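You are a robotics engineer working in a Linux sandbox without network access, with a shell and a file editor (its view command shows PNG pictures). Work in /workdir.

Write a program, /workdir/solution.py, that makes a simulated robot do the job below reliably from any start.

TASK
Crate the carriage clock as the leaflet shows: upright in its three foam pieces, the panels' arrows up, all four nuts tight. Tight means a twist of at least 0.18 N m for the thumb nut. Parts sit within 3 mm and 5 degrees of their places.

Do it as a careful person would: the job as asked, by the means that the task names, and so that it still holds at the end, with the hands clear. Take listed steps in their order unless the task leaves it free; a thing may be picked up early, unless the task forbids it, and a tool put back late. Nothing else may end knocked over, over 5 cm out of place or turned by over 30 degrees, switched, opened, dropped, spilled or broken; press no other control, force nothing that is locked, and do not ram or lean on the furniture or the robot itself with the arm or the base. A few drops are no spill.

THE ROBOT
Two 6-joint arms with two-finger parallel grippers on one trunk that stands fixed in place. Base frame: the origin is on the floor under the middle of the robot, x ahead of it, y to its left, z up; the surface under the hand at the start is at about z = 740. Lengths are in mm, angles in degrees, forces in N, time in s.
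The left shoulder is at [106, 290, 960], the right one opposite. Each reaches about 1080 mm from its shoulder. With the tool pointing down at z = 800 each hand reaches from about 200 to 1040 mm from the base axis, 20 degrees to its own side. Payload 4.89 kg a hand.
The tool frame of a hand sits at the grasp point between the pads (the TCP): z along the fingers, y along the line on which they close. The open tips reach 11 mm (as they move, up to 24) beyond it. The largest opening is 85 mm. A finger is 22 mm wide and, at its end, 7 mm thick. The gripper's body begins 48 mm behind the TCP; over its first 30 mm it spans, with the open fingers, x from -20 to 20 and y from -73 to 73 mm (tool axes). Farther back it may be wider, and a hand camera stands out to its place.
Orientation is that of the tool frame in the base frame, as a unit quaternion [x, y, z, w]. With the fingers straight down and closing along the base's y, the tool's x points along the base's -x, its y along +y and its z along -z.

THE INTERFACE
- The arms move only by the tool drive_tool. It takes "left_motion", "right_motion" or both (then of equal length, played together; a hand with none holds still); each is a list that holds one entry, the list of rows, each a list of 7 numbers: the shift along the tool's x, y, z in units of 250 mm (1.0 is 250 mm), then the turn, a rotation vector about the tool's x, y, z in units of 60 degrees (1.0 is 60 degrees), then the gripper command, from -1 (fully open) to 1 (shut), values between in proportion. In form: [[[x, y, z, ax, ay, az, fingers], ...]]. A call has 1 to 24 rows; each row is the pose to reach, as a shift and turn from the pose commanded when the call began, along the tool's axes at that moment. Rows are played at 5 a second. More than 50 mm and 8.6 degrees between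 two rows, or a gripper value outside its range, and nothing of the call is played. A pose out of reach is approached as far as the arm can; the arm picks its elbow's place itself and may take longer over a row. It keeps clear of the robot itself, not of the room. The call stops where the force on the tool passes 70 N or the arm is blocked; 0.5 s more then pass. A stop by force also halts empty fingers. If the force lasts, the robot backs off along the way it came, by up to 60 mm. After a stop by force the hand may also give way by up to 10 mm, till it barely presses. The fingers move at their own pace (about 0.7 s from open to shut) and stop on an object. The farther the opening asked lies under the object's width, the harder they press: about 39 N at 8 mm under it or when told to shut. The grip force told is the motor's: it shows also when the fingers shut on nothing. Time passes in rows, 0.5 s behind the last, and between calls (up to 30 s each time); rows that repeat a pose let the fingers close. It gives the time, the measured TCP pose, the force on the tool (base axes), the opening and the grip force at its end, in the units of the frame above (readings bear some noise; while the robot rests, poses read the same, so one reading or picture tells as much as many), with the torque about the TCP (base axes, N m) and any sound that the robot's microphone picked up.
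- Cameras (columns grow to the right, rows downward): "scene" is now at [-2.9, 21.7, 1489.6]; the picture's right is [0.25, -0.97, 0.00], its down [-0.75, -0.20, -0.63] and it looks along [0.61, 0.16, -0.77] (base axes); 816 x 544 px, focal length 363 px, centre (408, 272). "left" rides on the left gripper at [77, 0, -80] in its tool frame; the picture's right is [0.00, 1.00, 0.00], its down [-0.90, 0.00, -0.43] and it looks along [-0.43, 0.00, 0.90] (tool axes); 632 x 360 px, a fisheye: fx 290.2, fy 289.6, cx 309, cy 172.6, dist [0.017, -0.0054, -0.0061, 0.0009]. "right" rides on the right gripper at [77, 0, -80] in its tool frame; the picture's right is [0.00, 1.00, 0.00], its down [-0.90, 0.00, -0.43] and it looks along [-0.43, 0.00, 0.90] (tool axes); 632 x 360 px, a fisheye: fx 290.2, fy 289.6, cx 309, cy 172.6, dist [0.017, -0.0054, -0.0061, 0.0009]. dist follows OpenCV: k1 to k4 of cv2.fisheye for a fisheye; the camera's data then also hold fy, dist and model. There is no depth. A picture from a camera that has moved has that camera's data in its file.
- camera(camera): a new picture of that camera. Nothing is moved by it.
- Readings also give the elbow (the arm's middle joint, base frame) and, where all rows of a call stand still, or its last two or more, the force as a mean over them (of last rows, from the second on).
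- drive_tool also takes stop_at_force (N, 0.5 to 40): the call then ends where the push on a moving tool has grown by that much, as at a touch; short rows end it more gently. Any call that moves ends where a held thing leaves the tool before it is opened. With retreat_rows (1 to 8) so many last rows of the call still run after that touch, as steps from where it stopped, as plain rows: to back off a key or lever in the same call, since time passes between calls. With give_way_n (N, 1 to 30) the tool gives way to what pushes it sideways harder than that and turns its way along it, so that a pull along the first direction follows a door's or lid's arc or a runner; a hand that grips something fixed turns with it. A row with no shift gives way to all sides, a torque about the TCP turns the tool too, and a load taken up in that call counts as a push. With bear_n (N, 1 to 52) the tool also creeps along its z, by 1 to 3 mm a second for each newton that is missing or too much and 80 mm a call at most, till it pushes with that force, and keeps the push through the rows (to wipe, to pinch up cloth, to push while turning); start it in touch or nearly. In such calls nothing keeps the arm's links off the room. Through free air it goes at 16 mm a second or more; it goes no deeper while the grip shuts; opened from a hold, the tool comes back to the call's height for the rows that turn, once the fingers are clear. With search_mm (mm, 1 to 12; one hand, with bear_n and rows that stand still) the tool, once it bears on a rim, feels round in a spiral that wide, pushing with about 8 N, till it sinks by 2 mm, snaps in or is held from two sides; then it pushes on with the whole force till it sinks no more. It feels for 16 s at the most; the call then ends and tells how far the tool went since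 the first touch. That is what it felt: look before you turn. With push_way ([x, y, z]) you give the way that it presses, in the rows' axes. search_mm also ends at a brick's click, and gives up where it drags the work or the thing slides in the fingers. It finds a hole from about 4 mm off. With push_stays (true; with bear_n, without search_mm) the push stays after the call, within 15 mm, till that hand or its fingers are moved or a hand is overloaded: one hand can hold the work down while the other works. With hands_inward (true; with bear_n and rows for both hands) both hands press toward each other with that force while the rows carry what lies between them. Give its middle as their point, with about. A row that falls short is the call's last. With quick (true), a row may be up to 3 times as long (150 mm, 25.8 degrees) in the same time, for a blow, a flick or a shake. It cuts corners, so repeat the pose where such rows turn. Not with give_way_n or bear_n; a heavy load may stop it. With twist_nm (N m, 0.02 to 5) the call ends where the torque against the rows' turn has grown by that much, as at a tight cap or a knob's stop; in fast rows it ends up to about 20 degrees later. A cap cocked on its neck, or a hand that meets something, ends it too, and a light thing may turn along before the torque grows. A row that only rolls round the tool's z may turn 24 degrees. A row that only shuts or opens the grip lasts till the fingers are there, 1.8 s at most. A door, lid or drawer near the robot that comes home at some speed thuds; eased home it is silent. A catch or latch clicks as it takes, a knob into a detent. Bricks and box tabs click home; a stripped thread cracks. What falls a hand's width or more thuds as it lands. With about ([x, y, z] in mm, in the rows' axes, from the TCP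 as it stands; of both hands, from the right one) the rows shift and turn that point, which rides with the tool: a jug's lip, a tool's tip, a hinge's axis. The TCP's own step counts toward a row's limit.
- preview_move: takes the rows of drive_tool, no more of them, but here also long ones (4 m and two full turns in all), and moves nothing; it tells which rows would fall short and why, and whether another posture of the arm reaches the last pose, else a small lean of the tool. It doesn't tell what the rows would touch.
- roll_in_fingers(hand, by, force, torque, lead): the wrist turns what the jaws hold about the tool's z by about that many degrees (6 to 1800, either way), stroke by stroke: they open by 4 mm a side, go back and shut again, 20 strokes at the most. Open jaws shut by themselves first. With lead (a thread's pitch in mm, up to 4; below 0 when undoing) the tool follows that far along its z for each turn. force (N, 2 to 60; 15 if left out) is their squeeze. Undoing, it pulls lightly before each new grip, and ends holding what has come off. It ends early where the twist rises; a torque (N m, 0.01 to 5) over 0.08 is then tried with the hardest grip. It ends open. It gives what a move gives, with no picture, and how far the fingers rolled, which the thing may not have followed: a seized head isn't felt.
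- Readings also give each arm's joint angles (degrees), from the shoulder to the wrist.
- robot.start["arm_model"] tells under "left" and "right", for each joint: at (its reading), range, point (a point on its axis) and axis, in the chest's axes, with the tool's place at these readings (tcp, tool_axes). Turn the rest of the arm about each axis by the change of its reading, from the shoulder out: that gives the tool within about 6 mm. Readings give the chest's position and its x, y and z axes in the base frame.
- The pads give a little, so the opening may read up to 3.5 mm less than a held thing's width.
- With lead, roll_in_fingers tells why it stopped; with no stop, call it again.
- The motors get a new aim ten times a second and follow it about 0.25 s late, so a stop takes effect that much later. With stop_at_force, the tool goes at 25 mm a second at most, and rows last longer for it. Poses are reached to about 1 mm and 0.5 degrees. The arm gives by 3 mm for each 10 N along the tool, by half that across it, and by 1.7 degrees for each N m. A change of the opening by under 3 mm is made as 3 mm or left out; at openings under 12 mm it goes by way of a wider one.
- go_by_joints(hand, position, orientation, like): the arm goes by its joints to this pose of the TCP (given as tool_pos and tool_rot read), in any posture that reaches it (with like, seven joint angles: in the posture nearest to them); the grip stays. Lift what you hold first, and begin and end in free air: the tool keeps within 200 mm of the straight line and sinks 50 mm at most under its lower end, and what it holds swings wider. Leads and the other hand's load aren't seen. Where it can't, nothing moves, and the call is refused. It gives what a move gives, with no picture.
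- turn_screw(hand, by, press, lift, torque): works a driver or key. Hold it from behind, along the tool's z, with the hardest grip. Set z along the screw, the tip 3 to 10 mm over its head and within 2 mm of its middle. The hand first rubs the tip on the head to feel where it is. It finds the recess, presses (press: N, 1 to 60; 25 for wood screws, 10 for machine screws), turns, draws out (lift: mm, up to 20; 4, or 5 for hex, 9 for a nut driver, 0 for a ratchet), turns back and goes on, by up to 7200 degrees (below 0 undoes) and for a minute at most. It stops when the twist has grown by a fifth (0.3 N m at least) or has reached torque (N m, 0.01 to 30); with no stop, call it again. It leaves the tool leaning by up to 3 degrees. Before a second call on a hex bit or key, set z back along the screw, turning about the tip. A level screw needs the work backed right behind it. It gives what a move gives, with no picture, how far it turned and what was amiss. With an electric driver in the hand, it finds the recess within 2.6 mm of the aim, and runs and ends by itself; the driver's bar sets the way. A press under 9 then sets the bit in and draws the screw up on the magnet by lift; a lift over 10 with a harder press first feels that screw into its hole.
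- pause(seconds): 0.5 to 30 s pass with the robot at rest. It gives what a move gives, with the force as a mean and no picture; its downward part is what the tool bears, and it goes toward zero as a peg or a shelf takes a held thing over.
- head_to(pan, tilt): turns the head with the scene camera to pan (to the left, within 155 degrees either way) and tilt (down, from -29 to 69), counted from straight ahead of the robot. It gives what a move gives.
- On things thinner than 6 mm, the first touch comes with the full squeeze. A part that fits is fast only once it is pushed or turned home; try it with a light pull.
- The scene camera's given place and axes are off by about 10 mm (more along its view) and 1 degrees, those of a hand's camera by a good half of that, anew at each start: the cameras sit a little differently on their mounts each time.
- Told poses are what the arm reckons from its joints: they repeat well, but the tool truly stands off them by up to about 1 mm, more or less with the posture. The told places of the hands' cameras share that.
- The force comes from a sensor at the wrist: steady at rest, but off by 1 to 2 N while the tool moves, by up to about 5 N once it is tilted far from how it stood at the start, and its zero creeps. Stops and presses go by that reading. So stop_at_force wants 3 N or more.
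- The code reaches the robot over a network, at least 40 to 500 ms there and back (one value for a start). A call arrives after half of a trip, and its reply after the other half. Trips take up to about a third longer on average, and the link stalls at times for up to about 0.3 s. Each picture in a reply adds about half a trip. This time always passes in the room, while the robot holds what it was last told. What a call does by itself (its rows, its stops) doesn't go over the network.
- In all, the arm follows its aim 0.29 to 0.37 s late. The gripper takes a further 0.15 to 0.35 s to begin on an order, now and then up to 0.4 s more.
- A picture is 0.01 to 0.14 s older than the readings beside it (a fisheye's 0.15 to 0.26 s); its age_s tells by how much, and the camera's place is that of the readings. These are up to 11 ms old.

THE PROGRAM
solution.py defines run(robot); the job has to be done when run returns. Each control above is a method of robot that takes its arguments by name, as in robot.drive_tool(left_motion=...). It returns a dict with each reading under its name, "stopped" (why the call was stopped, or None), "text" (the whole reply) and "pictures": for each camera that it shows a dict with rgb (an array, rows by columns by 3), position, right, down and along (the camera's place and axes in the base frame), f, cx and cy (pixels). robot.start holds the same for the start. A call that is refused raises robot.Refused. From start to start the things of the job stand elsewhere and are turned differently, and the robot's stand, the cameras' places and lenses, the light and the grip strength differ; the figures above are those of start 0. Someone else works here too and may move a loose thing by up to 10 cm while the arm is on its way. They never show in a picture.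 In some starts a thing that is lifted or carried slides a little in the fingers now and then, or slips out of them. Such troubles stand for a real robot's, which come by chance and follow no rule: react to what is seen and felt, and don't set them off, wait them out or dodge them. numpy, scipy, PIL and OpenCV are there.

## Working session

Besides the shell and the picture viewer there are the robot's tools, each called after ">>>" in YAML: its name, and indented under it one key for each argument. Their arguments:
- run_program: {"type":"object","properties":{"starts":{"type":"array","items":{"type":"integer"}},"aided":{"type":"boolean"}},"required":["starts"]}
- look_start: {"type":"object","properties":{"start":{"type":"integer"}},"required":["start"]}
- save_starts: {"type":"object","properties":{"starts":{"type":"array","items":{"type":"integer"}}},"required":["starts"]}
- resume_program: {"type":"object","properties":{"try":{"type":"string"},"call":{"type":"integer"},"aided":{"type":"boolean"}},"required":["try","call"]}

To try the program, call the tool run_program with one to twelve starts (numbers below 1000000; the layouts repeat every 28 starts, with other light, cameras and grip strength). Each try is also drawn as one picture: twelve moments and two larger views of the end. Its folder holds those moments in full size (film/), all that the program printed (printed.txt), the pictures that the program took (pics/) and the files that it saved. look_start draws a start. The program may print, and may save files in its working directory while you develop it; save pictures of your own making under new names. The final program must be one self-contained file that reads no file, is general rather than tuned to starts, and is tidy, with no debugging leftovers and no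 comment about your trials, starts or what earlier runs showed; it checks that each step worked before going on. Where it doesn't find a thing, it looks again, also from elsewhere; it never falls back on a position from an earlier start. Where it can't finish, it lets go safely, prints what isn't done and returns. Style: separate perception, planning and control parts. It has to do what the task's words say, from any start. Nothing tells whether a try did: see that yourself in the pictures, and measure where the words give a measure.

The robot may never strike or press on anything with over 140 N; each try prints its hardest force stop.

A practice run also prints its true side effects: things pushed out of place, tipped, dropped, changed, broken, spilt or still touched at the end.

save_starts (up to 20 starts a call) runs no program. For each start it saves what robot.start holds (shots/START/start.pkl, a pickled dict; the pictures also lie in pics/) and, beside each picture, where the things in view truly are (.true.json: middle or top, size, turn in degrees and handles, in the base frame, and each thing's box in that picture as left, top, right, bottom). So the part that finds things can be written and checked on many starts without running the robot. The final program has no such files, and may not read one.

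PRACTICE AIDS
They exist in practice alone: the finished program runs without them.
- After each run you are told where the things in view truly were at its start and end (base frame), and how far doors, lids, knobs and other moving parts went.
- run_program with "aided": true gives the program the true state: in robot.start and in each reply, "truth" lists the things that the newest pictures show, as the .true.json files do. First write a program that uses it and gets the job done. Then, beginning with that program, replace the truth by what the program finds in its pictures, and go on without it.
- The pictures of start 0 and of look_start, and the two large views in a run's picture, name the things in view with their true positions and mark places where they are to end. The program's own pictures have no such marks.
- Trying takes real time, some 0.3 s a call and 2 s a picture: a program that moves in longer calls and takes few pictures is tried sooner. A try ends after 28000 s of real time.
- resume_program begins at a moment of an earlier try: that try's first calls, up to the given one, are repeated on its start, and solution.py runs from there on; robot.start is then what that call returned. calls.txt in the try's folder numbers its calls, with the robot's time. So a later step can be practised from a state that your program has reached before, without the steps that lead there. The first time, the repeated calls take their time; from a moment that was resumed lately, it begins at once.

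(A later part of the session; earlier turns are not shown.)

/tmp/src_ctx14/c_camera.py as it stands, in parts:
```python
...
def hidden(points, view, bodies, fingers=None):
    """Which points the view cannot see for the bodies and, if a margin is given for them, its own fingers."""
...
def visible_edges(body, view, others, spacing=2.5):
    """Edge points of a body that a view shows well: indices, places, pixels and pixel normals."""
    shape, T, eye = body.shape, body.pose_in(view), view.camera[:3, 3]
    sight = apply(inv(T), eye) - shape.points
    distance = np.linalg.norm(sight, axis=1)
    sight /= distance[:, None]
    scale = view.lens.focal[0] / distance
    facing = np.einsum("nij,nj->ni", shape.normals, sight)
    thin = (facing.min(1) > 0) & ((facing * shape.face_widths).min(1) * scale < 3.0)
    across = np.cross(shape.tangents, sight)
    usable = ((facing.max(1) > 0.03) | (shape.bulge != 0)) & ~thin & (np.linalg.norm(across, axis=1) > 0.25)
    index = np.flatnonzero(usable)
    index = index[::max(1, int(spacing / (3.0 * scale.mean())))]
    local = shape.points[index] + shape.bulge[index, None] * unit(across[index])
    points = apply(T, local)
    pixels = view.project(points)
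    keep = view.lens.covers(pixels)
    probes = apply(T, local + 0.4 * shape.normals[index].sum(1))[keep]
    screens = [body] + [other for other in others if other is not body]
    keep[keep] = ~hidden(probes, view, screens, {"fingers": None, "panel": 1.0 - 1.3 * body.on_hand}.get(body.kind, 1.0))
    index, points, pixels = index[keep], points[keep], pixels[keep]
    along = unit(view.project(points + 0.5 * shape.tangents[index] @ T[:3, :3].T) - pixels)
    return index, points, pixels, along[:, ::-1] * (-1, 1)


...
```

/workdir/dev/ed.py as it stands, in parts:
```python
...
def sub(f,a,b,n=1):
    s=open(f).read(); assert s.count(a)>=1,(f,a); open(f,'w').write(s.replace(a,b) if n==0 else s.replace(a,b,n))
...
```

```bash
cd /workdir && cat src/i_control.py src/g_grasps.py src/f_reach.py
```

```text
from h_planner import *


# ======================================================================
# Control: the arms
# ======================================================================

ROWS_PER_CALL = 20
FELL_SHORT, LOAD_LEFT, TIGHT = "the arm fell short", "held thing left", "torque asked for"


class Link:
    """The robot's calls, and its newest readings."""

    def __init__(self, robot):
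        self.robot = robot
        self.readings = dict(robot.start)

    def call(self, name, **arguments):
        reply = getattr(self.robot, name)(**arguments)
        self.readings.update(reply)
        return reply

    def drive(self, paths, **options):
        """Play a list of tool poses for one arm or each of both; tells why it stopped early, if it did."""
        count = max(map(len, paths.values()))
        for part in np.array_split(np.arange(count), -(-count // ROWS_PER_CALL)):
            pieces = {arm: [path[min(k, len(path) - 1)] for k in part] for arm, path in paths.items()}
            motions = {f"{arm.side}_motion": [arm.rows(piece)] for arm, piece in pieces.items()}
            slight = {arm: gap(arm.commanded, piece[-1])[0] < 25 for arm, piece in pieces.items()}
            stopped = self.call("drive_tool", **motions, **options)["stopped"]
            if "bear_n" in options:
                return stopped
            for arm, piece in pieces.items():
                short = gap(arm.tool, piece[-1])
                arm.aim = piece[-1] if slight[arm] and not stopped and max(short) < 3.5 else None
                stopped = stopped or (FELL_SHORT if max(short) > 9 else None)
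            if stopped:
                return stopped
        return None


class Arm:
    """One arm with its gripper and camera."""

    def __init__(self, link, side):
        self.link, self.side = link, side
        start = link.readings
        self.chain = Chain(start["arm_model"][side], pose(start["chest position"], np.transpose(start["chest axes"])))
        self.posture = list(self.reading("joint angles"))
        self.mount = Mount()
        self.grip = -1.0
        self.load = None
        self.aim = None

    def reading(self, name):
        return self.link.readings[f"{self.side}_{name}"]

    @property
    def tool(self):
        return pose(self.reading("tool_pos"), Rotation.from_quat(self.reading("tool_rot")).as_matrix())

    @property
    def commanded(self):
        """The pose from which rows count: after a short move its aim, which the tool follows only roughly."""
        return self.tool if self.aim is None else self.aim

    @property
    def opening(self):
        return float(self.reading("grip_width"))

    @property
    def push(self):
        """How hard the tool bears down, but for the sensor's offset."""
        return float(self.reading("force")[2])

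    def rows(self, path):
        """Rows for drive_tool; a step that is too long for one row is cut short, and made up by the next."""
        rows, last = [], self.commanded
        for goal in path:
            distance, angle = gap(last, goal)
            last = blend(last, goal, 1 / max(1.0, distance / 49.5, angle / 8.5))
            step = inv(self.commanded) @ last
            rows.append([*map(float, step[:3, 3] / 250), *map(float, rotvec_of(step) / 60), self.grip])
        return rows

    def legs(self, waypoints, step=44.0):
        return [leg(start, goal, self.chain.turn_between(start, goal), step)
                for start, goal in zip([self.tool, *waypoints], waypoints)]

    def move(self, *waypoints, step=44.0, **options):
        """Move along straight legs, as many of them in a call as fit."""
        legs = self.legs(waypoints, step)
        while legs:
            path = legs.pop(0)
            while legs and len(path) + len(legs[0]) <= ROWS_PER_CALL:
                path += legs.pop(0)
            stopped = self.link.drive({self: path}, **options)
            if stopped:
                return stopped
        return None

    def touch(self, *stretches, force=4.0):
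        """Move along stretches (goal, mm a row) until the last goal or a touch."""
        path = [self.commanded]
        for goal, step in stretches:
            start, (distance, angle) = path[-1], gap(path[-1], goal)
            count = max(1, math.ceil(distance / step), math.ceil(angle / 6))
            path += [blend(start, goal, k / count) for k in range(1, count + 1)]
        return self.link.drive({self: path[1:]}, stop_at_force=force)

    def peck(self, goals, force, step, slack):
        """Go down to some poses in turn, each from just over the last touch; tells which is the first it gets near."""
        level = self.tool[2, 3]
        for k, goal in enumerate(goals):
            over = [(at_height(tool, level + 2.5), 2.5) for tool in (self.commanded, goal)]
            self.touch(*over, (goal, step), force=force)
            if self.tool[2, 3] > goal[2, 3] + slack and (not k or self.tool[2, 3] > level + 1):
                self.touch((goal, step), force=force)      # a rub can pass for a touch where the way turns
            level = min(level, self.tool[2, 3])
            note("  peck", self.tool[2, 3] - goal[2, 3])  # dev
            if level < goal[2, 3] + slack:
                return k
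        return None

    def unwind(self):
        """Go by the joints to the middle of the arm's reach, into the posture of the start."""
        self.aim = None
        with contextlib.suppress(self.link.robot.Refused):
            self.link.call("go_by_joints", hand=self.side, position=(self.chain.home + UP * 80).tolist(),
                           orientation=Rotation.from_matrix(DOWN).as_quat().tolist(), like=self.posture)

    def rise(self, height, step=20.0):
        return self.move(shifted(self.tool, UP * height), step=step)

    def feel_in(self, width, force=8.0):
        """Bear down on a rim and feel round for the hole."""
        self.aim = None
        self.link.drive({self: [self.tool] * 2}, bear_n=force, search_mm=width, push_way=(-self.tool[2, :3]).tolist())

    def ask_opening(self, opening):
        """Set the opening that the fingers take with the next move."""
        self.grip = float(np.clip(1 - 2 * opening / 85.0, -1, 1))

    def set_opening(self, opening):
        self.ask_opening(opening)
        if self.link.drive({self: [self.commanded] * 2}):
            self.link.drive({self: [self.commanded] * 2})

    def roll(self, angle, pitch, torque):
        self.aim = None
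        reply = self.link.call("roll_in_fingers", hand=self.side, by=angle, lead=pitch, torque=torque)
        self.ask_opening(self.opening)
        return reply

    def look(self):
        picture = self.link.call("camera", camera=self.side)["pictures"][self.side]
        return View(picture, self.mount, self.tool, self.opening)
from f_reach import *


# ======================================================================
# Planning: the leaflet's steps, and the ways to hold each part
# ======================================================================

@dataclass(eq=False)
class Slot:
    """A part's place in the base's frame, whose y points away from the robot."""
    kind: str
    T: np.ndarray
    ledges: tuple                 # the heights over its seat at which the part may meet a rim, from the top down
    play: tuple = (3.0, 5.0)      # how far off and turned it may sit, so that the next parts still fit
    bias: tuple = (0.0, 0.0)      # where to aim within its play
    push: float = 4.0             # the force that slides it in
    release: float = 0.0          # the height at which it is let go, where the fingers can't follow it
    near: float = 3.0             # a stop no higher than this over its seat is the seat

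    @property
    def entry(self):
        return self.ledges[0]

    @property
    def over_rods(self):
        """The height over its seat at which the part is level with the rods' ends."""
        return ROD_TOP_Z - self.T[2, 3] - SHAPES[self.kind].bounds[0, 2]

    def widen(self):
        """Ask a little less of the next attempt."""
        self.play = np.minimum(np.multiply(self.play, 1.15), Slot.play)

    @property
    def asides(self):
        """Shifts at which a part that sticks may find its way; those away from the foam come first."""
        outward = math.degrees(math.atan2(self.T[1, 3], self.T[0, 3]))
        rings = ((1.5, (0, 60, -60, 120, -120, 180)), (2.8, (30, -30, 90, -90, 150, -150)))
        return [rot_z(outward + angle) @ (radius, 0, 0) for radius, angles in rings for angle in angles]


def leaflet():
    """The places in the leaflet's order; of like ones, those far from the robot come first."""
    corners = [(k, *ROD_XY[k]) for k in (3, 2, 0, 1)]
    sides = [(0, ROD_OFFSET, 0), (-ROD_OFFSET, 0, 90), (ROD_OFFSET, 0, 90), (0, -ROD_OFFSET, 0)]
    return [Slot("cradle", flat_pose(0, 0, DECK_Z), (10,), (1.2, 0.9)),
            Slot("clock", flat_pose(0, 0, 38), (22,), near=12),
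            Slot("collar", flat_pose(0, 0, 60), (53, 45), (1.4, 1.0), release=7, near=10),
            *[Slot("post", flat_pose(x, y, 81, 90 * k), (146, 88, 34, 8), bias=0.4 * np.sign((x, y)), push=7)
              for k, x, y in corners],
            *[Slot("panel", flat_pose(x, y, DECK_Z, yaw), (110, 88, 34), (2.5, 2.5), push=6) for x, y, yaw in sides],
            Slot("pad", flat_pose(0, 0, 114), (22,), release=2, near=5),
            Slot("top", flat_pose(0, 0, 136), (36,)),
            *[Slot("bar", flat_pose(0, y, 142), (30,)) for y in (ROD_OFFSET, -ROD_OFFSET)],
            *[Slot("nut", flat_pose(x, y, 154), (18,)) for _, x, y in corners]]


def panel_by_corner(end, outward, aside, height, tilt, swing=0.0):
    """A panel's pose in its slot's frame, given by one lower corner: the other one is raised by the tilt."""
    corner = pose((end * SHAPES["panel"].bounds[1, 0], 0, 0))
    return corner @ pose((end * outward, aside, height), rot_z(swing) @ rot_y(end * tilt)) @ inv(corner)


@dataclass
class Hold:
    """How a kind of part is taken. Foam is held from inside its holes, so that it keeps its shape."""
    width: float          # the opening while it is held
    openings: tuple       # on the way in and out
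    top: float            # the height of the face that the fingers reach over
    depths: tuple         # and how far they do
    turns: tuple          # directions of the closing axis
    leans: tuple = (0, 15, 30)
    slides: tuple = (0,)  # along the part, from its middle
    shallow: tuple = (0,)  # of a leaning hand: toward its own side of the part
    soft: bool = False
    lift: float = 4.0     # a pull that lifts it, and nothing that it may hang on


QUARTERS, HALVES, ANY_TURN = (0, 90, 180, 270), (0, 180), tuple(range(0, 360, 15))
HOLDS = {
    "cradle": Hold(41, (15,), 34, (17,), QUARTERS, soft=True, lift=5.5),
    "collar": Hold(41, (20,), 54, (13, 7), QUARTERS, soft=True, lift=5.5),
    "pad": Hold(77, (58,), 20, (10,), (90, 270), (0, 15), soft=True, lift=5.5),
    "clock": Hold(48, (68, 58), 67, (30, 45), QUARTERS, (0, 15, 30, 45, 60, 90), shallow=(0, 10), lift=7.0),
    "post": Hold(30, (48, 38), 55, (19, 35, 50, 66), QUARTERS, (0, 10, 20, 30, 40, 50, 60, 75, 90),
                 shallow=(0, 7, 15)),
    "panel": Hold(6, (22, 14), 109, (19,), HALVES, (0, 10, 20, 30), (0, -20, 20)),
    "top": Hold(18, (36,), 20, (12.5,), HALVES, lift=5.0),
    "bar": Hold(24, (42, 32, 30), 12, (10, 7), HALVES, slides=(0, -25, 25)),
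    "nut": Hold(27, (44, 35), NUT_HEIGHT, (13.5, 10), ANY_TURN, (0, 15, 30, 45), shallow=(0, 4)),
}


def symmetries(kind):
    """The turns that leave a part looking the same."""
    if kind == "post":
        return [pose(), END_OVER_END]
    turns = {"clock": (0,), "top": (0,), "cradle": QUARTERS, "collar": QUARTERS, "nut": ANY_TURN[::2]}
    return [pose(rot=rot_z(turn)) for turn in turns.get(kind, HALVES)]


def resting_poses(kind, lying):
    """How a part can be left on the bench: upright, or lying on its side on the way to that."""
    shape = SHAPES[kind]
    turns = [pose()] + [END_OVER_END] * (kind == "post")
    if lying:
        rolls = {"post": QUARTERS, "clock": QUARTERS, "nut": ANY_TURN}.get(kind, ())
        turns = [pose(rot=rot_y(90) @ rot_z(roll)) for roll in rolls]
    turns = [T @ pose(-shape.centre) for T in turns]
    return [shifted(T, -UP * heights_of(shape, T[None])[0]) for T in turns]


@dataclass(eq=False)
class Grasp:
    """The tool's pose in a part's frame."""
    T: np.ndarray
    lean: float
    cost: float
    plain: bool       # over the part's middle and not too deep, as fits into the crate


@lru_cache(maxsize=None)
def grasps(kind):
    """The hand may lean about its closing axis, so the pads always lie flat on the part."""
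    hold, part, found = HOLDS[kind], Body(kind, pose()), []
    leans = sorted({sign * lean for lean in hold.leans for sign in (1, -1)})
    for lean, depth, slide, shallow in itertools.product(leans, hold.depths, hold.slides, hold.shallow):
        if shallow and abs(lean) < 30:
            continue
        pad_z = hold.top - depth + 10 * math.cos(math.radians(lean)) + 11 * abs(math.sin(math.radians(lean)))
        pads = tool_pose((slide + shallow * np.sign(lean), 0, pad_z), 0, (0, lean, 0))
        cost = abs(slide) / 15 + shallow / 6 + (lean / 35) ** 2 * (depth == hold.depths[0])
        cost += 4 * (depth < hold.depths[0])
        for turn in hold.turns:
            T = flat_pose(0, 0, 0, turn) @ backed(pads, tip_reach(hold.width) - 10)
            if clearance(hand_shape(hold.openings[-1]), T, [part]) > (-2 if hold.soft else 2.5):
                found.append(Grasp(T, lean, cost, depth <= hold.depths[0] and not shallow))
    if kind == "post":
        found += [replace(grasp, T=END_OVER_END @ grasp.T) for grasp in found]
    if kind == "nut":       # from below, for one that lies upside down
        found += [replace(grasp, T=pose((0, 0, 21), rot_x(180)) @ grasp.T, plain=False)
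                  for grasp in found if abs(grasp.lean) == hold.leans[-1]]
    return found
from e_scene import *


# ======================================================================
# Planning: what the arms can reach
# ======================================================================

WRIST_BACK, WRIST_RADIUS = 242.0, 60.0


class Chain:
    """The kinematics of one arm, in the base frame."""

    MARGINS = np.array([5.0, 5.0, 14.0, 5.0, 5.0, 6.0])

    def __init__(self, model, chest):
        self.moving = [k for k, (low, high) in enumerate(model["range"]) if low < high]
        self.zero = np.array(model["at"])[self.moving]
        self.low, self.high = np.array(model["range"])[self.moving].T
        self.points = apply(chest, model["point"])[self.moving]
        self.axes = unit(np.array(model["axis"])[self.moving] @ chest[:3, :3].T)
        self.tool = chest @ pose(model["tcp"], np.transpose(model["tool_axes"]))
        self.yaw_signs = np.sign([self.axes[0, 2], -self.axes[5] @ self.tool[:3, 2]])
        self.shoulder = self.points[0]
        self.home = np.array([450.0, self.shoulder[1] / 2, 1000.0])

    def stretch(self, tool):
        """A rough cost of how far out and across the arm has to reach; infinite where it surely can't."""
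        distance = np.linalg.norm(tool[:3, 3] - WRIST_BACK * tool[:3, 2] - self.shoulder)
        across = max(0.0, -tool[1, 3] * np.sign(self.shoulder[1]))
        return math.inf if distance > 950 else (distance / 800) ** 4 + (across / 150) ** 2

    def wrist_points(self, joints):
        """Points along the middle of the wrist's links."""
        tool, points, _ = self.forward(joints)
        points[5] = backed(tool, WRIST_BACK)[:3, 3]
        return points_along(np.stack([points[2:5], points[3:6]], 1), 6).reshape(-1, 3)[3:]

    def forward(self, joints):
        """The tool's pose, and a point and the direction of each joint's axis."""
        turns = spin(self.axes * (joints - self.zero)[:, None])
        T, points, axes = np.eye(4), [], []
        for point, axis, turn in zip(self.points, self.axes, turns):
            points.append(apply(T, point))
            axes.append(T[:3, :3] @ axis)
            T = T @ pose(point - turn @ point, turn)
        return T @ self.tool, np.array(points), np.array(axes)

    def solve(self, target):
        """Joint angles for a tool pose, in the posture of the start; None where it is out of reach."""
        if math.isinf(self.stretch(target)):
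            return None
        joints = self.zero.copy()
        joints[5] += self.yaw_signs[1] * wrap(heading_of(target) - heading_of(self.tool))
        for _ in range(25):
            T, points, axes = self.forward(joints)
            error = np.concatenate([target[:3, 3] - T[:3, 3], 4 * rotvec_of(target[:3, :3] @ T[:3, :3].T)])
            if np.abs(error).max() < 1.0:
                joints[5] = wrap(joints[5])
                inside = (joints > self.low + self.MARGINS) & (joints < self.high - self.MARGINS)
                return joints if inside.all() else None
            J = np.vstack([np.radians(np.cross(axes, T[:3, 3] - points)).T, 4 * axes.T])
            step = np.linalg.solve(J.T @ J + 0.02 * np.eye(6), J.T @ error)
            joints = joints + step * min(1.0, 25.0 / np.abs(step).max())
            joints[2] = max(joints[2], 8.0)
        return None

    def turn_between(self, start, goal):
        """The change of heading that takes the wrist from one pose to another without unwinding."""
        turn = wrap(heading_of(goal) - heading_of(start))
        a, b = self.solve(start), self.solve(goal)
        if a is None or b is None:
            return turn
        by_joints = self.yaw_signs @ (b - a)[[0, 5]]
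        return by_joints + wrap(turn - by_joints)

    def misses(self, waypoints):
        """How many poses on the way along some waypoints are out of reach."""
        legs = [leg(a, b, self.turn_between(a, b), 44.0) for a, b in zip(waypoints, waypoints[1:])]
        return sum(self.solve(tool) is None for tools in legs for tool in tools[::-2])


def leg(start, goal, turn, step):
    """Tool poses along a straight line, eased at both ends, with the heading changing by the given turn."""
    heading, lean, swing = heading_of(start), lean_of(start), lean_of(goal) - lean_of(start)
    way = goal[:3, 3] - start[:3, 3]
    rows = max(np.linalg.norm(way) / step, (abs(turn) + np.linalg.norm(swing)) / 7.5)
    speeds = np.ones(max(1, math.ceil(rows)))
    if rows > 0.3:
        speeds = np.concatenate([[0.4], speeds, [0.4, 0.1]])
    return [tool_pose(start[:3, 3] + share * way, heading + share * turn, lean + share * swing)
            for share in np.cumsum(speeds) / speeds.sum()]
```

```bash
cd /workdir && cat > /tmp/e2.py <<'EOF'
from ed import *
C='/workdir/src/c_camera.py'
sub(C,'''    keep[keep] = ~hidden(probes, view, screens, {"fingers": None, "panel": 1.0 - 1.3 * body.on_hand}.get(body.kind, 1.0))
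''','''    margin = {"fingers": None, "panel": 1.0 - 1.3 * body.on_hand}.get(body.kind, 1.0)
    keep[keep] = ~hidden(probes, view, screens, margin)
''')
EOF
dev/py /tmp/e2.py; cat src/d_finding.py src/e_scene.py
```

```text
from c_camera import *


# ======================================================================
# Perception: finding the parts
# ======================================================================

def picture_lines(view):
    """The straight edges in a picture, as pairs of rays in the camera's frame."""
    focal, middle = view.lens.focal[0], np.array([440.0, 250.0])
    flat = grid_points(np.arange(2 * middle[1]), np.arange(2 * middle[0]))[:, ::-1] - middle
    source = view.lens.project(np.column_stack([flat, np.full(len(flat), focal)]).astype(np.float32))
    straight = cv2.remap(view.rgb, source.reshape(int(2 * middle[1]), -1, 2), None, cv2.INTER_LINEAR)
    detector = cv2.createLineSegmentDetector()
    found = [detector.detect((np.sqrt(straight[..., k] + 12.0) * 15.5).astype(np.uint8))[0] for k in (0, 2)]
    ends = np.concatenate([f.reshape(-1, 2, 2) for f in found if f is not None] + [np.zeros((0, 2, 2))]) - middle
    rays = unit(np.concatenate([ends, np.full((len(ends), 2, 1), focal)], 2))
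    long = np.linalg.norm(rays[:, 0] - rays[:, 1], axis=1) * focal > 12
    return rays[long & view.clear[view.cells(view.lens.project(rays.mean(1)))]]


def points_along(lines, count):
    shares = np.linspace(0, 1, 2 * count + 1)[1::2, None]
    return lines[:, :1] * (1 - shares) + lines[:, 1:] * shares


def line_votes(lines, views):
    """How many of the views show an edge along each line in space."""
    points = points_along(lines.astype(np.float32), 6)
    votes = np.zeros(len(lines))
    for view in views:
        pixels = view.project(points)
        nearness = view.edge_nearness(pixels, np.gradient(pixels, axis=1)) * view.clear[view.cells(pixels)]
        votes += np.clip(2.5 * nearness.mean(1) - 1, 0, 1)
    return votes


def space_lines(views):
    """Straight edges over the bench, as pairs of points: each is cut by two views and confirmed by more."""
    eyes = np.array([view.camera[:3, 3] for view in views])
    rays = [picture_lines(view) @ view.camera[:3, :3].T for view in views]
    normals = [unit(np.cross(r[:, 0], r[:, 1])) for r in rays]
    found = []
    for a, eye in enumerate(eyes):
        near = np.argsort(np.linalg.norm(eyes - eye, axis=1))[1:10]
        lines, owners = [np.zeros((0, 2, 3))], [np.zeros(0, int)]
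        for b in near[:5]:
            slopes = np.einsum("aek,bk->abe", rays[a], normals[b])
            ranges = (normals[b] @ (eyes[b] - eye))[:, None] / np.where(np.abs(slopes) > 0.06, slopes, np.inf)
            heights = eye[2] + ranges * rays[a][:, None, :, 2]
            i, j = np.nonzero(((ranges > 100) & (ranges < 800) & (heights > TABLE_Z - 6)).all(2))
            cut = eye + ranges[i, j, :, None] * rays[a][i]
            way = rays[b][j, 1] - rays[b][j, 0]
            shares = np.einsum("nek,nk->ne", unit(cut - eyes[b]) - rays[b][j, :1], way) / (way * way).sum(1)[:, None]
            overlap = np.diff(np.clip(shares, 0, 1))[:, 0] > 0.4 * np.maximum(np.ptp(shares, axis=1), 1)
            lines.append(cut[overlap])
            owners.append(i[overlap])
        lines, owners = np.concatenate(lines), np.concatenate(owners)
        votes = line_votes(lines, [views[b] for b in near])
        order = np.argsort(-votes)
        best = order[np.unique(owners[order], return_index=True)[1]]
        found += [(votes[k], lines[k]) for k in best if votes[k] > min(2.4, 0.7 * len(near))]
    lines = np.array([line for _, line in sorted(found, key=lambda f: -f[0])]).reshape(-1, 2, 3)
    return lines[distinct(np.hstack([lines.mean(1), np.abs(lines[:, 1] - lines[:, 0]) / 2]), 3.0)]


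def distinct(points, radius):
    """Indices of the points that have no earlier one within a radius."""
    pairs = cKDTree(points).query_pairs(radius, output_type="ndarray")
    return np.setdiff1d(np.arange(len(points)), pairs[:, 1])


@dataclass
class Look:
    """How a kind of thing looks, how many there are, and on what heights over the bench it is kept."""
    count: int
    colour: str
    rests: tuple = (0.0,)
    spread: tuple = RESTING
    mark: tuple = None       # a box that is white on one side only: the dial, the label
    doubt: float = 0.03      # how much merit a wrong pose can gain from reflections and shadows
    gleam: float = 0.0       # and how much more right before the camera
    leans: bool = False      # it stands on an edge, and may lean to either side


LOOKS = {
    "base": Look(1, "plywood"),
    "cradle": Look(1, "black"),
    "collar": Look(1, "white"),
    "pad": Look(1, "pink"),
    "clock": Look(1, "brass", (0.0, 38.0, 60.0), mark=block(24, 0, 26, 50, y=-22.5), doubt=0.12, gleam=0.09),
    "top": Look(1, "plywood", mark=block(76, 30, 6, 6, y=-32)),
    "bar": Look(2, "mahogany"),
    "post": Look(4, "pine", (0.0, 8.0)),
    "panel": Look(4, "plywood", (6.0,), (8, 8, 0.7, 4, 0.5, 5), leans=True),
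    "rack": Look(1, "plywood"),
    "pegboard": Look(1, "plywood"),
    "nut": Look(4, "red", doubt=0.07),
}
LIKELY, SURE = 0.45, 0.58      # merits of a find


def frames_along(ways, hints):
    """Rotations with their x along the ways and their y nearest to the hints."""
    x = unit(ways)
    y = unit(hints - x * (x * hints).sum(-1, keepdims=True))
    return np.stack([x, y, np.cross(x, y)], -1)


def place_all(stack, points):
    return points @ stack[:, :3, :3].transpose(0, 2, 1) + stack[:, None, :3, 3]


def guesses_on_lines(shape, lines, roll_step):
    """Poses that lay an edge of a shape along a line, from one of its ends."""
    ridges = np.array(shape.ridges)
    ridges = np.concatenate([ridges, ridges[:, [1, 0, 2]]])
    lines = np.concatenate([lines, lines[:, ::-1]])
    sizes, lengths = (np.linalg.norm(a[:, 1] - a[:, 0], axis=1) for a in (ridges, lines))
    i, j = np.nonzero((sizes > 22) & (lengths[:, None] > 0.45 * sizes) & (lengths[:, None] < sizes + 8))
    ours = frames_along(ridges[:, 1] - ridges[:, 0], ridges[:, 2]).transpose(0, 2, 1)
    theirs = frames_along(lines[:, 1] - lines[:, 0], np.array([0.01, 0.0, 1.0]))
    for roll in range(0, 360, roll_step):
        rots = (theirs @ rot_x(roll))[i] @ ours[j]
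        yield poses(lines[i, 0] - np.einsum("nab,nb->na", rots, ridges[j, 0]), rots)


def guesses_for_nuts(views, highest):
    """Poses of a nut, flat and tipped, wherever the views agree on red."""
    eyes = np.array([view.camera[:3, 3] for view in views])
    spots = [np.zeros((0, 3))]
    for view in views:
        pixels = np.argwhere(cv2.erode((view.mask("red") & view.clear).astype(np.uint8), np.ones((5, 5))))[::5, ::-1]
        spots += [view.hits_plane(pixels, z) for z in np.arange(TABLE_Z + 7, highest + 15, 7)]
    spots = np.unique(np.rint(np.concatenate(spots) / 3.5), axis=0) * 3.5
    spots = spots[np.linalg.norm(spots[:, None, :2] - eyes[:, :2], axis=2).min(1) < 300]
    spots = spots[colour_share(spots[:, None] + grid_points((-5, 5), (-5, 5), (0,)), views, "red") > 0.6]
    for tip, heading in [(0, 0)] + list(itertools.product(range(25, 180, 22), range(0, 360, 30))):
        rot = rot_z(heading) @ rot_y(tip)
        yield poses(spots - rot @ SHAPES["nut"].centre, rot)


def heights_of(shape, stack):
    """How far a shape's lowest corner lies over the bench in each pose."""
    return (stack[:, 2, :3] @ shape.hull.T).min(1) + stack[:, 2, 3] - TABLE_Z


def set_down(kind, stack):
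    """Poses that are nearly those of a thing as it is kept, made so exactly; and which these are."""
    shape, look = SHAPES[kind], LOOKS[kind]
    if kind in FLIPS:
        stack = np.where(stack[:, 2:3, 2:3] < 0, stack @ FLIPS[kind], stack)
    level, along = stack.copy(), stack[:, :3, 0] * (1, 1, 0)
    leaning = look.leans & (np.abs(stack[:, 2, 1:2]) > math.sin(math.radians(3)))
    level[:, :3, :3] = frames_along(along, np.where(leaning, stack[:, :3, 1], np.cross(UP, along)))
    level[:, :3, 3] += (stack[:, :3, :3] - level[:, :3, :3]) @ (shape.bounds[1] * UP)
    heights = TABLE_Z + np.array(look.rests) - shape.bounds[0, 2]
    level[:, 2, 3] = heights[np.abs(stack[:, 2, 3, None] - heights).argmin(1)]
    kept = (level[:, :3, 2] * stack[:, :3, 2]).sum(1) > math.cos(math.radians(8))
    kept &= (level[:, 2, 2] > math.cos(math.radians(20))) & (np.abs(level - stack)[:, 2, 3] < 9)
    return np.where(kept[:, None, None], level, stack), kept


def inside_share(points, bodies, margin):
    """For each set of points in a stack: the share that lies in the bodies, or within a margin of them."""
    flat = points.reshape(-1, 3)
    inside = np.zeros(len(flat), bool)
    for body in bodies:
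        local = apply(inv(body.world), flat)
        near = within(local, body.shape.bounds, margin)
        inside[near] |= box_distance(local[near], body.shape.solids) < margin
    return inside.reshape(points.shape[:-1]).mean(-1)


def climb(body, views, spread, rounds=(1.0, 0.6, 0.3), count=300, riders=()):
    """Move a body to the pose with the most edge votes among random ones around it, ever nearer."""
    random = np.random.default_rng(1)
    pivot = pose(body.shape.centre)
    shapes = [(body.shape, pose())] + [(rider.shape, rider.T) for rider in riders]
    for scale in rounds:
        twists = random.normal(size=(count, 6)) * spread * scale * (np.arange(count) > 0)[:, None]
        moves = pivot @ poses(twists[:, :3], spin(twists[:, 3:])) @ inv(pivot)
        votes = sum(edge_votes(shape, body.pose_in(view) @ moves @ T, view, 90)[0]
                    for view in views for shape, T in shapes)
        body.T = body.T @ moves[votes.argmax()]


def best_views(body, views, count):
    """The nearest of the views that show most of a body; where its colour is missing, something may hide it."""
    def worth(view):
        cells = view.cells(view.project(apply(body.world, body.shape.inner[:20])))
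        shown = view.clear[cells] * (0.6 + 0.4 * view.mask(LOOKS[body.kind].colour)[cells])
        return shown.mean() / np.linalg.norm(body.centre - view.camera[:3, 3])
    return sorted(views, key=worth, reverse=True)[:count]


def shown_share(body, view, others):
    """How much of a body a view should show."""
    points = apply(body.world, body.shape.inner[:30])
    others = [other for other in others if other is not body]
    return (view.clear[view.cells(view.project(points))] & ~hidden(points, view, others)).mean()


def seen_share(points, colour, views, others):
    """Like colour_share for one set of points, without those that other bodies hide."""
    hits, seen = 0, 3
    for view in views:
        has, telling = view.colour_at(points[~hidden(points, view, others)], colour)
        hits, seen = hits + has.sum(), seen + telling.sum()
    return hits / seen


def merit(body, views, others, colour_needed=0.77):
    """How well edges and colour speak for a body that was just fitted."""
    points = apply(body.pose_in(views[0]), body.shape.inner[:60])
    others = [other for other in others if other is not body]
    return body.support * min(1.0, seen_share(points, LOOKS[body.kind].colour, views, others) / colour_needed)


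def groove_contrast(post, views):
    """How much a standing post's upper end differs, where its two grooves should be, from the wood beside them."""
    top = post.shape.bounds[1, 2] * np.sign(post.T[2, 2])
    spots = apply(post.T, [[(12, aside, top) for aside in (0, -8, 8)], [(aside, 12, top) for aside in (0, -8, 8)]])
    tints = np.array([sample(view.tints, view.project(spots)) for view in views])
    return np.abs(tints[:, :, :1] - tints[:, :, 1:]).sum(-1).min(-1).sum(-1).mean()


def turn_right_way(body, views, others, handicap=0.0):
    """Of the quarter turns about a body's own axis, take the one that its grooves or marks speak for."""
    mark = LOOKS[body.kind].mark
    if body.kind != "post" and not mark:
        return
    others = [other for other in others if other is not body]
    turns = [Body(body.kind, body.world @ pose(rot=rot_z(turn))) for turn in range(0, 360, 90)]
    worth = []
    for turned in turns:
        fit({}, views, others, [turned], reaches=())
        worth.append(turned.support - handicap * bool(worth))
        if mark:
            spots = apply(turned.T, grid_points(*[np.linspace(*ends, 4) for ends in np.reshape(mark, (3, 2))]))
            plain = seen_share(spots, LOOKS[body.kind].colour, views, others + [turned])
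            worth[-1] += seen_share(spots, "paper", views, others + [turned]) - plain
        elif abs(turned.T[2, 2]) > 0.9:
            worth[-1] += 0.05 * groove_contrast(turned, views)
    best = int(np.argmax(worth))
    body.T, body.support = body.T @ pose(rot=rot_z(90 * best)), turns[best].support


class Finder:
    """Finds things in a set of views; a find that was doubted before has to be so much the better."""

    def __init__(self, views, doubted=()):
        self.views, self.doubted = views, doubted
        self.lines = space_lines(views)
        self._edges = {}

    def unexplained(self, view, known):
        """Mask of the pixels that a view shows, and on which no edge of a known body lies."""
        taken = np.zeros(view.clear.shape, np.uint8)
        for body in known:
            if (body, view) not in self._edges:
                self._edges[body, view] = view.cells(visible_edges(body, view, ())[2])
            taken[self._edges[body, view]] = 1
        return view.clear & (cv2.dilate(taken, np.ones((5, 5))) == 0)

    def promise(self, kind, stack, known, count):
        """For each pose: how many of its edges the views show, above all those views that show its colour."""
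        shape, votes, seen = SHAPES[kind], np.zeros(len(stack)), np.full(len(stack), count / 2)
        points = place_all(stack, shape.inner[:count // 4])
        for view in self.views:
            near = np.linalg.norm(stack[:, :2, 3] - view.camera[:2, 3], axis=1) < 340
            weight = colour_share(points[near], [view], LOOKS[kind].colour)
            more = edge_votes(shape, stack[near], view, count, self.unexplained(view, known))
            votes[near] += more[0] * weight
            seen[near] += more[1] * (0.3 + 0.7 * weight)
        return votes / seen

    def guesses(self, kind, known, anyhow):
        """Likely poses, the best first: as things are kept, or lying anyhow and anywhere."""
        shape, colour = SHAPES[kind], LOOKS[kind].colour
        highest = 190 if anyhow else 20
        tumbles = anyhow or kind in ("post", "nut")
        if kind == "nut":
            stacks = guesses_for_nuts(self.views, TABLE_Z + highest)
        else:
            points = points_along(self.lines, 4)
            around = points[:, None] + grid_points((-4, 4), (-4, 4), (0,))[:, None]
            fresh = inside_share(points, known, 3.0) < 0.7
            fresh &= colour_share(around, self.views, colour).max(1) > 0.4
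            stacks = guesses_on_lines(shape, self.lines[fresh], 15 if tumbles else 90)
        likely = []
        for stack in stacks:
            stack, kept = set_down(kind, stack)
            heights = heights_of(shape, stack)
            stack = stack[kept | tumbles & (heights > -5) & (heights < highest)]
< truncated lines 296-326 >
        """What speaks against a find: that it reaches into the bench, or was doubted before."""
        points = apply(body.T, body.shape.inner[:40])[None]
        doubts = sum(inside_share(points, [other], 3.0)[0] > 0.6 for other in self.doubted if other.kind == body.kind)
        return 0.1 * doubts + 0.04 * max(0.0, -4 - heights_of(body.shape, body.T[None])[0])

    def find(self, kind, count, known, least, anyhow=False):
        """Up to so many bodies of a kind that are not among the known ones and have some merit."""
        tried = []

        def clashes(body, bodies):
            return inside_share(apply(body.T, body.shape.inner[:40])[None], bodies, 0.5)[0] > 0.25

        for T in self.guesses(kind, known, anyhow):
            sure = [body for worth, body in tried if worth > SURE]
            if len(sure) >= count and len(tried) > count + 1 or len(tried) > 8 + 3 * count:
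                break
            body = Body(kind, T)
            if not clashes(body, sure):
                tried.append((self.settle(body, known + sure) - self.distrust(body), body))
        found = []
        self.tried = tried  # dev
        for worth, body in sorted(tried, key=lambda t: -t[0]):
            if worth > least and len(found) < count and not clashes(body, known + found):
                found.append(body)
                body.worth = worth  # dev
        return found

    def add_missing(self, bodies, kinds, least, anyhow=False):
        """Add to a list of bodies what it lacks of some kinds."""
        for kind in kinds:
            lacking = LOOKS[kind].count - sum(body.kind == kind for body in bodies)
            if lacking > 0:
                bodies += self.find(kind, lacking, bodies, least, anyhow)
from d_finding import *


# ======================================================================
# Perception: what is known about the bench
# ======================================================================

BENCH_GRID = (np.arange(300.0, 800, 10), np.arange(-500.0, 700, 10))
LARGE_KINDS = ("base", "cradle", "collar", "pad", "clock", "top", "bar")
SEEN, GONE = 0.40, 0.27     # merits of a body that a close view confirms, and rules out
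SOME_COLOUR = 0.35          # the share of its colour that a known body still shows in shade or glare
SEATED = (0.6, 0.6, 0.02, 0.02, 0.02, 1.5)      # the play of a part in the crate
LYING = (2, 2, 2, 2, 2, 2)

# How a held part may lie otherwise than thought, in the tool's axes.
FIRM = (0.3, 0.1, 0.01, 0.01, 0.01, 0.01)
SANK = (0.7, 0.2, 2.5, 0.3, 0.1, 0.3)
SLID = (2, 0.3, 3, 0.4, 0.6, 0.5)
TIPPED = (2, 0.3, 3, 0.4, 3, 0.5)
FLOATING = (1.5, 0.4, 4, 0.4, 1.5, 0.6)


def in_tool_axes(body, spread):
    """The covariance of a held body's pose."""
    back = inv(body.T)
    carry = block_diag(back[:3, :3], back[:3, :3])
    carry[:3, 3:] = np.radians(np.cross(back[:3, 3], back[:3, :3].T).T)
    return carry @ np.diag(np.square(spread)) @ carry.T


def twist(part):
    """By how much a packed part is turned on its seat."""
    return gap(part.slot.T, part.T)[1]


def overhang(part):
    """How far a packed part juts out of its place, at the worst corner."""
    return np.abs(apply(part.T, part.shape.hull) - apply(part.slot.T, part.shape.hull))[:, :2].max()


def strays(part):
    """How far a packed part is off its seat, as a share of its play."""
    off = np.abs(twist_between(part.slot.T, part.T))
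    return max(off[:2].max() / part.slot.play[0], off[5] / part.slot.play[1])


class Scene:
    """The bodies on the bench and in the crate, clutter that is none of them, and where the bench is bare."""

    def __init__(self):
        self.bodies = []
        self.doubted = []
        self.clutter = np.zeros((0, 3))
        self.bare = np.zeros([len(axis) for axis in BENCH_GRID], bool)

    @property
    def base(self):
        return next((body for body in self.bodies if body.kind == "base"), None)

    def loose(self, kind):
        return [body for body in self.bodies if body.kind == kind and not body.sits_on]

    def packed(self, *kinds):
        return [body for body in self.bodies if body.sits_on and (body.kind in kinds or not kinds)]

    def lacking(self, kind):
        return LOOKS[kind].count - sum(body.kind == kind for body in self.bodies)

    def without(self, *bodies):
        return [body for body in self.bodies if body not in bodies]

    def begin(self, views_by_hand):
        """Calibrate the hands' cameras on a first survey, and find what it shows."""
        pads, views = [], sum(views_by_hand, [])
        for own in views_by_hand:
            pads += calibrate_on_fingers(own)
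            calibrate_tint(own)
        finder = Finder(views)
        finder.add_missing(self.bodies, LARGE_KINDS, SURE)
        free = {**{view.mount: MOUNT_SPREAD for view in views}, **{body: RESTING for body in self.bodies}}
        fit(free, views, fixed=pads, arm_spread=ARM_SPREAD, reaches=(4, 3, 2))
        self._find(finder)
        self._map(finder)

    def search(self, views, wanted=None):
        """Bring the loose things up to date with new views; a wanted kind is sought lying anyhow, too."""
        finder = Finder(views, list(self.doubted))
        for body in [body for body in self.bodies if body.kind != "base" and not body.sits_on]:
            near, look = best_views(body, views, 4), LOOKS[body.kind]
            if sum(shown_share(body, view, self.bodies) > 0.4 for view in near) >= 3:
                if finder.settle(body, self.bodies, SOME_COLOUR, 0.1 * bool(look.mark)) < SEEN - look.doubt:
                    self.doubt(body)
        self._find(finder)
        if wanted:
            finder.add_missing(self.bodies, [wanted], LIKELY, anyhow=True)
        self.clutter = self._unexplained(self.clutter)

    def doubt(self, body):
        """Drop a body, until it is found anew."""
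        self.bodies.remove(body)
        self.doubted.append(body)

    def _find(self, finder):
        had_base = self.base
        for least in (SURE, LIKELY):
            finder.add_missing(self.bodies, LOOKS, least)
        if self.base and not had_base or not self.packed():
            self._face_robot()

    def _face_robot(self):
        """The base looks the same from four sides: its front is the side that faces the robot."""
        if self.base:
            off = -90 - yaw_of(self.base.T)
            self.base.T = self.base.T @ pose(rot=rot_z(off - wrap(off, 90)))

    def _unexplained(self, points):
        return points[inside_share(points[:, None], self.bodies, 9.0) == 0]

    def _map(self, finder):
        lengths = np.linalg.norm(finder.lines[:, 1] - finder.lines[:, 0], axis=1)
        points = np.concatenate([np.linspace(*line, int(length / 6) + 2) for line, length in zip(finder.lines, lengths)]
                                + [np.zeros((0, 3))])
        points = self._unexplained(points[points[:, 2] > TABLE_Z + 15])
        self.clutter = points[cKDTree(points).query_ball_point(points, 15, return_length=True) > 9]
        spots = grid_points(*BENCH_GRID, [TABLE_Z])
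        hits, seen = np.zeros(len(spots)), np.zeros(len(spots))
        for view in finder.views:
            cells = view.cells(view.project(spots))
            shown = view.clear[cells] & (np.linalg.norm(spots[:, :2] - view.camera[:2, 3], axis=1) < 280)
            shown[shown] = ~hidden(spots[shown], view, self.bodies)
            hits, seen = hits + (view.mask("mat")[cells] & shown), seen + shown
        covered = inside_share(spots[:, None], self.bodies, 10.0) > 0
        self.bare = ndimage.binary_closing(((hits > 0.6 * seen) | covered).reshape(self.bare.shape))

    def bare_spots(self, radius):
        """Points of the bench that have nothing but the job's things within a radius."""
        room = ndimage.distance_transform_edt(self.bare, sampling=10.0)
        return grid_points(*BENCH_GRID, [TABLE_Z])[room.ravel() > radius]

    def track(self, part, views):
        """Refit a part to close views, if they show it there or nearby; tells its merit."""
        level, kept = set_down(part.kind, part.T[None])
        kept = kept[0] and not part.sits_on and part.T[2, 2] > 0
        spread = np.minimum(LOOKS[part.kind].spread if kept else LYING, 3)
        start, tried = part.T, []
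        for width in (0, 1, 4):
            part.T = level[0] if kept else start
            if width:
                climb(part, views, np.where(spread < 2, spread, spread * width), (1.0, 0.5, 0.25, 0.12), 500)
            fit({part: spread}, views, self.bodies, reaches=(6, 4, 3, 2))
            tried.append((merit(part, views, self.bodies, SOME_COLOUR) - LOOKS[part.kind].doubt * bool(width), part.T))
            if tried[-1][0] > 0.73 - LOOKS[part.kind].doubt:
                break
        worth, found = max(tried, key=lambda t: t[0])
        part.T = found if worth > SEEN else start
        if worth > SEEN and part.kind == "post" and abs(part.world[2, 2]) > 0.9:
            turn_right_way(part, views, self.bodies, 0.04 if part.sits_on else 0.0)
        elif part.kind == "clock" and part.sits_on:
            turn_right_way(part, views, self.bodies, -0.2)      # the dial has to show
        note("  track", part.kind, [round(t[0], 2) for t in tried], twist_between(start, part.T))  # dev
        return worth

    def rules_out(self, part, view):
        fit({}, [view], self.bodies, [part], reaches=())
        return merit(part, [view], self.bodies, SOME_COLOUR) < GONE

    @staticmethod
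    def slips(load, view):
        """Guesses at how a held part lies, each with its spread and with the merit that it has to gain."""
        start, doubt, down = load.T, LOOKS[load.kind].doubt, -view.tool[2, :3]
        if load.kind in ("panel", "clock"):       # the one shows too few edges, the other too many reflections
            gain = doubt + LOOKS[load.kind].gleam
            return [(start, FIRM, 0)] + [(shifted(start, drop * down), SANK, gain) for drop in (0, 4, 8)]
        slips = grid_points((0, -5, 5, -10, 10), (0, -5, 5, 10), (0, -6, 6, -12, 12, -20, 20))
        pivot = pose((0, 0, tip_reach(view.opening) - 10))
        tipped = pivot @ poses(slips[:, [0, 0, 1]] * (1, 0, 1), spin(slips[:, 2:] * (0, 1, 0))) @ inv(pivot) @ start
        slid = poses(np.outer(np.r_[-30:-5, 8:28], down), np.eye(3)) @ start
        tipped, slid = (stack[np.argsort(-edge_votes(load.shape, view.tool @ stack, view, 400)[0])]
                        for stack in (tipped, slid))
        return [(start, FIRM, 0), (start, SLID, doubt / 2), (shifted(start, 5 * down), SLID, doubt),
                (start, TIPPED, doubt + 0.04), (slid[0], SLID, doubt + 0.04),
                *[(T, TIPPED, doubt + 0.06) for T in tipped[:4]]]

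    def track_load(self, load, view, floating):
        """Refit a held part, which keeps its place unless the view shows that it slid; tells its merit."""
        start, doubt, tried = load.T, LOOKS[load.kind].doubt, []
        for load.T, spread, handicap in self.slips(load, view):
            fit({load: in_tool_axes(load, FLOATING if floating else spread)}, [view], self.bodies,
                reaches=(10, 6, 3, 2) if handicap else (5, 3, 2))
            tried.append((merit(load, [view], self.bodies, SOME_COLOUR) - handicap, load.T))
            if len(tried) == 4 and max(worth for worth, _ in tried) > 0.75 - 2 * doubt:
                break
        worth, found = max(tried, key=lambda t: t[0])
        load.T = found if worth > GONE else start
        note("  load", load.kind, np.round([t[0] for t in tried], 2), twist_between(pose(), found @ inv(start)))  # dev
        return worth

    def stays(self, part, views):
        """Whether the views show a packed part where it is thought to be; if not, it goes where it seems to be."""
        seated, worth, doubt = part.T, merit(part, views, self.bodies, SOME_COLOUR), LOOKS[part.kind].doubt
        elsewhere = self.track(part, views) > worth + doubt + 0.04 and gap(seated, part.T)[0] > 2.5
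        elsewhere |= gap(seated, part.T)[1] > 45
        note("  seated", part.kind, round(worth, 2), elsewhere, twist_between(part.slot.T, seated))  # dev
        if worth < SEEN - doubt or elsewhere:
            return False
        part.T = seated
        return True

    def seat(self, part, slot, views):
        """Count a part as packed if the views show it in its slot, else as loose where it seems to be."""
        part.T, part.slot, part.sits_on = slot.T, slot, self.base
        self.track_crate(views)
        if self.stays(part, views) and strays(part) < 1 and not self.cradle_shifted(views):
            return True
        self.unpack(part)
        return False

    def cradle_shifted(self, views):
        """Whether the cradle has been pushed so far aside that it will be in the way of the posts."""
        if self.packed("post") or not self.packed("cradle"):
            return False
        cradle = self.packed("cradle")[0]
        seated = cradle.T
        if self.packed("collar") or self.stays(cradle, views) or strays(cradle) < 2.5:
            cradle.T = seated
        return strays(cradle) > 1.6

    @staticmethod
    def unpack(*parts):
        for part in parts:
            part.T, part.sits_on = part.world, None

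    def track_crate(self, views, load=None):
        """Refit the base and what is packed on it; tells whether the views show them there or nearby."""
        base, packed = self.base, self.packed()
        crate, others = [base] + packed, self.bodies + ([load] if load else [])
        base.T = flat_pose(*base.T[:2, 3], TABLE_Z, yaw_of(base.T))
        start, tried = [base.T] + [blend(part.slot.T, part.T, 0.5) for part in packed], []
        for width in (0, 1, 4):
            for body, T in zip(crate, start):
                body.T = T
            if width:
                climb(base, views, np.multiply((4, 4, 0, 0, 0, 2), width), (1.0, 0.5, 0.25, 0.12), 400,
                      self.packed("post", "top", "bar"))
            free = {base: (2, 2, 0.5, 0.08, 0.08, 1), **{part: SEATED for part in packed}}
            matches = fit(free, views, others, reaches=(5, 3, 2))
            votes = np.concatenate([match.agreement() for match in matches] + [np.zeros(10)])
            tried.append((votes.mean() - 0.02 * width, [body.T for body in crate]))
            if tried[0][0] > 0.58:
                break
        worth, found = max(tried, key=lambda t: t[0])
        for body, T in zip(crate, found if worth > SEEN else start):
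            body.T = T
        note("  crate", [round(t[0], 2) for t in tried], len(votes), twist_between(start[0], found[0]))  # dev
        return worth > SEEN

    def find_crate(self, views):
        """Look for a crate that has been moved far; tells whether it was found."""
        base = self.base
        for found in Finder(views).find("base", 1, self.without(base, *self.packed()), LIKELY - 0.1):
            off = yaw_of(base.T) - yaw_of(found.T)
            base.T = found.T @ pose(rot=rot_z(off - wrap(off, 90)))
            return True
        return False
```

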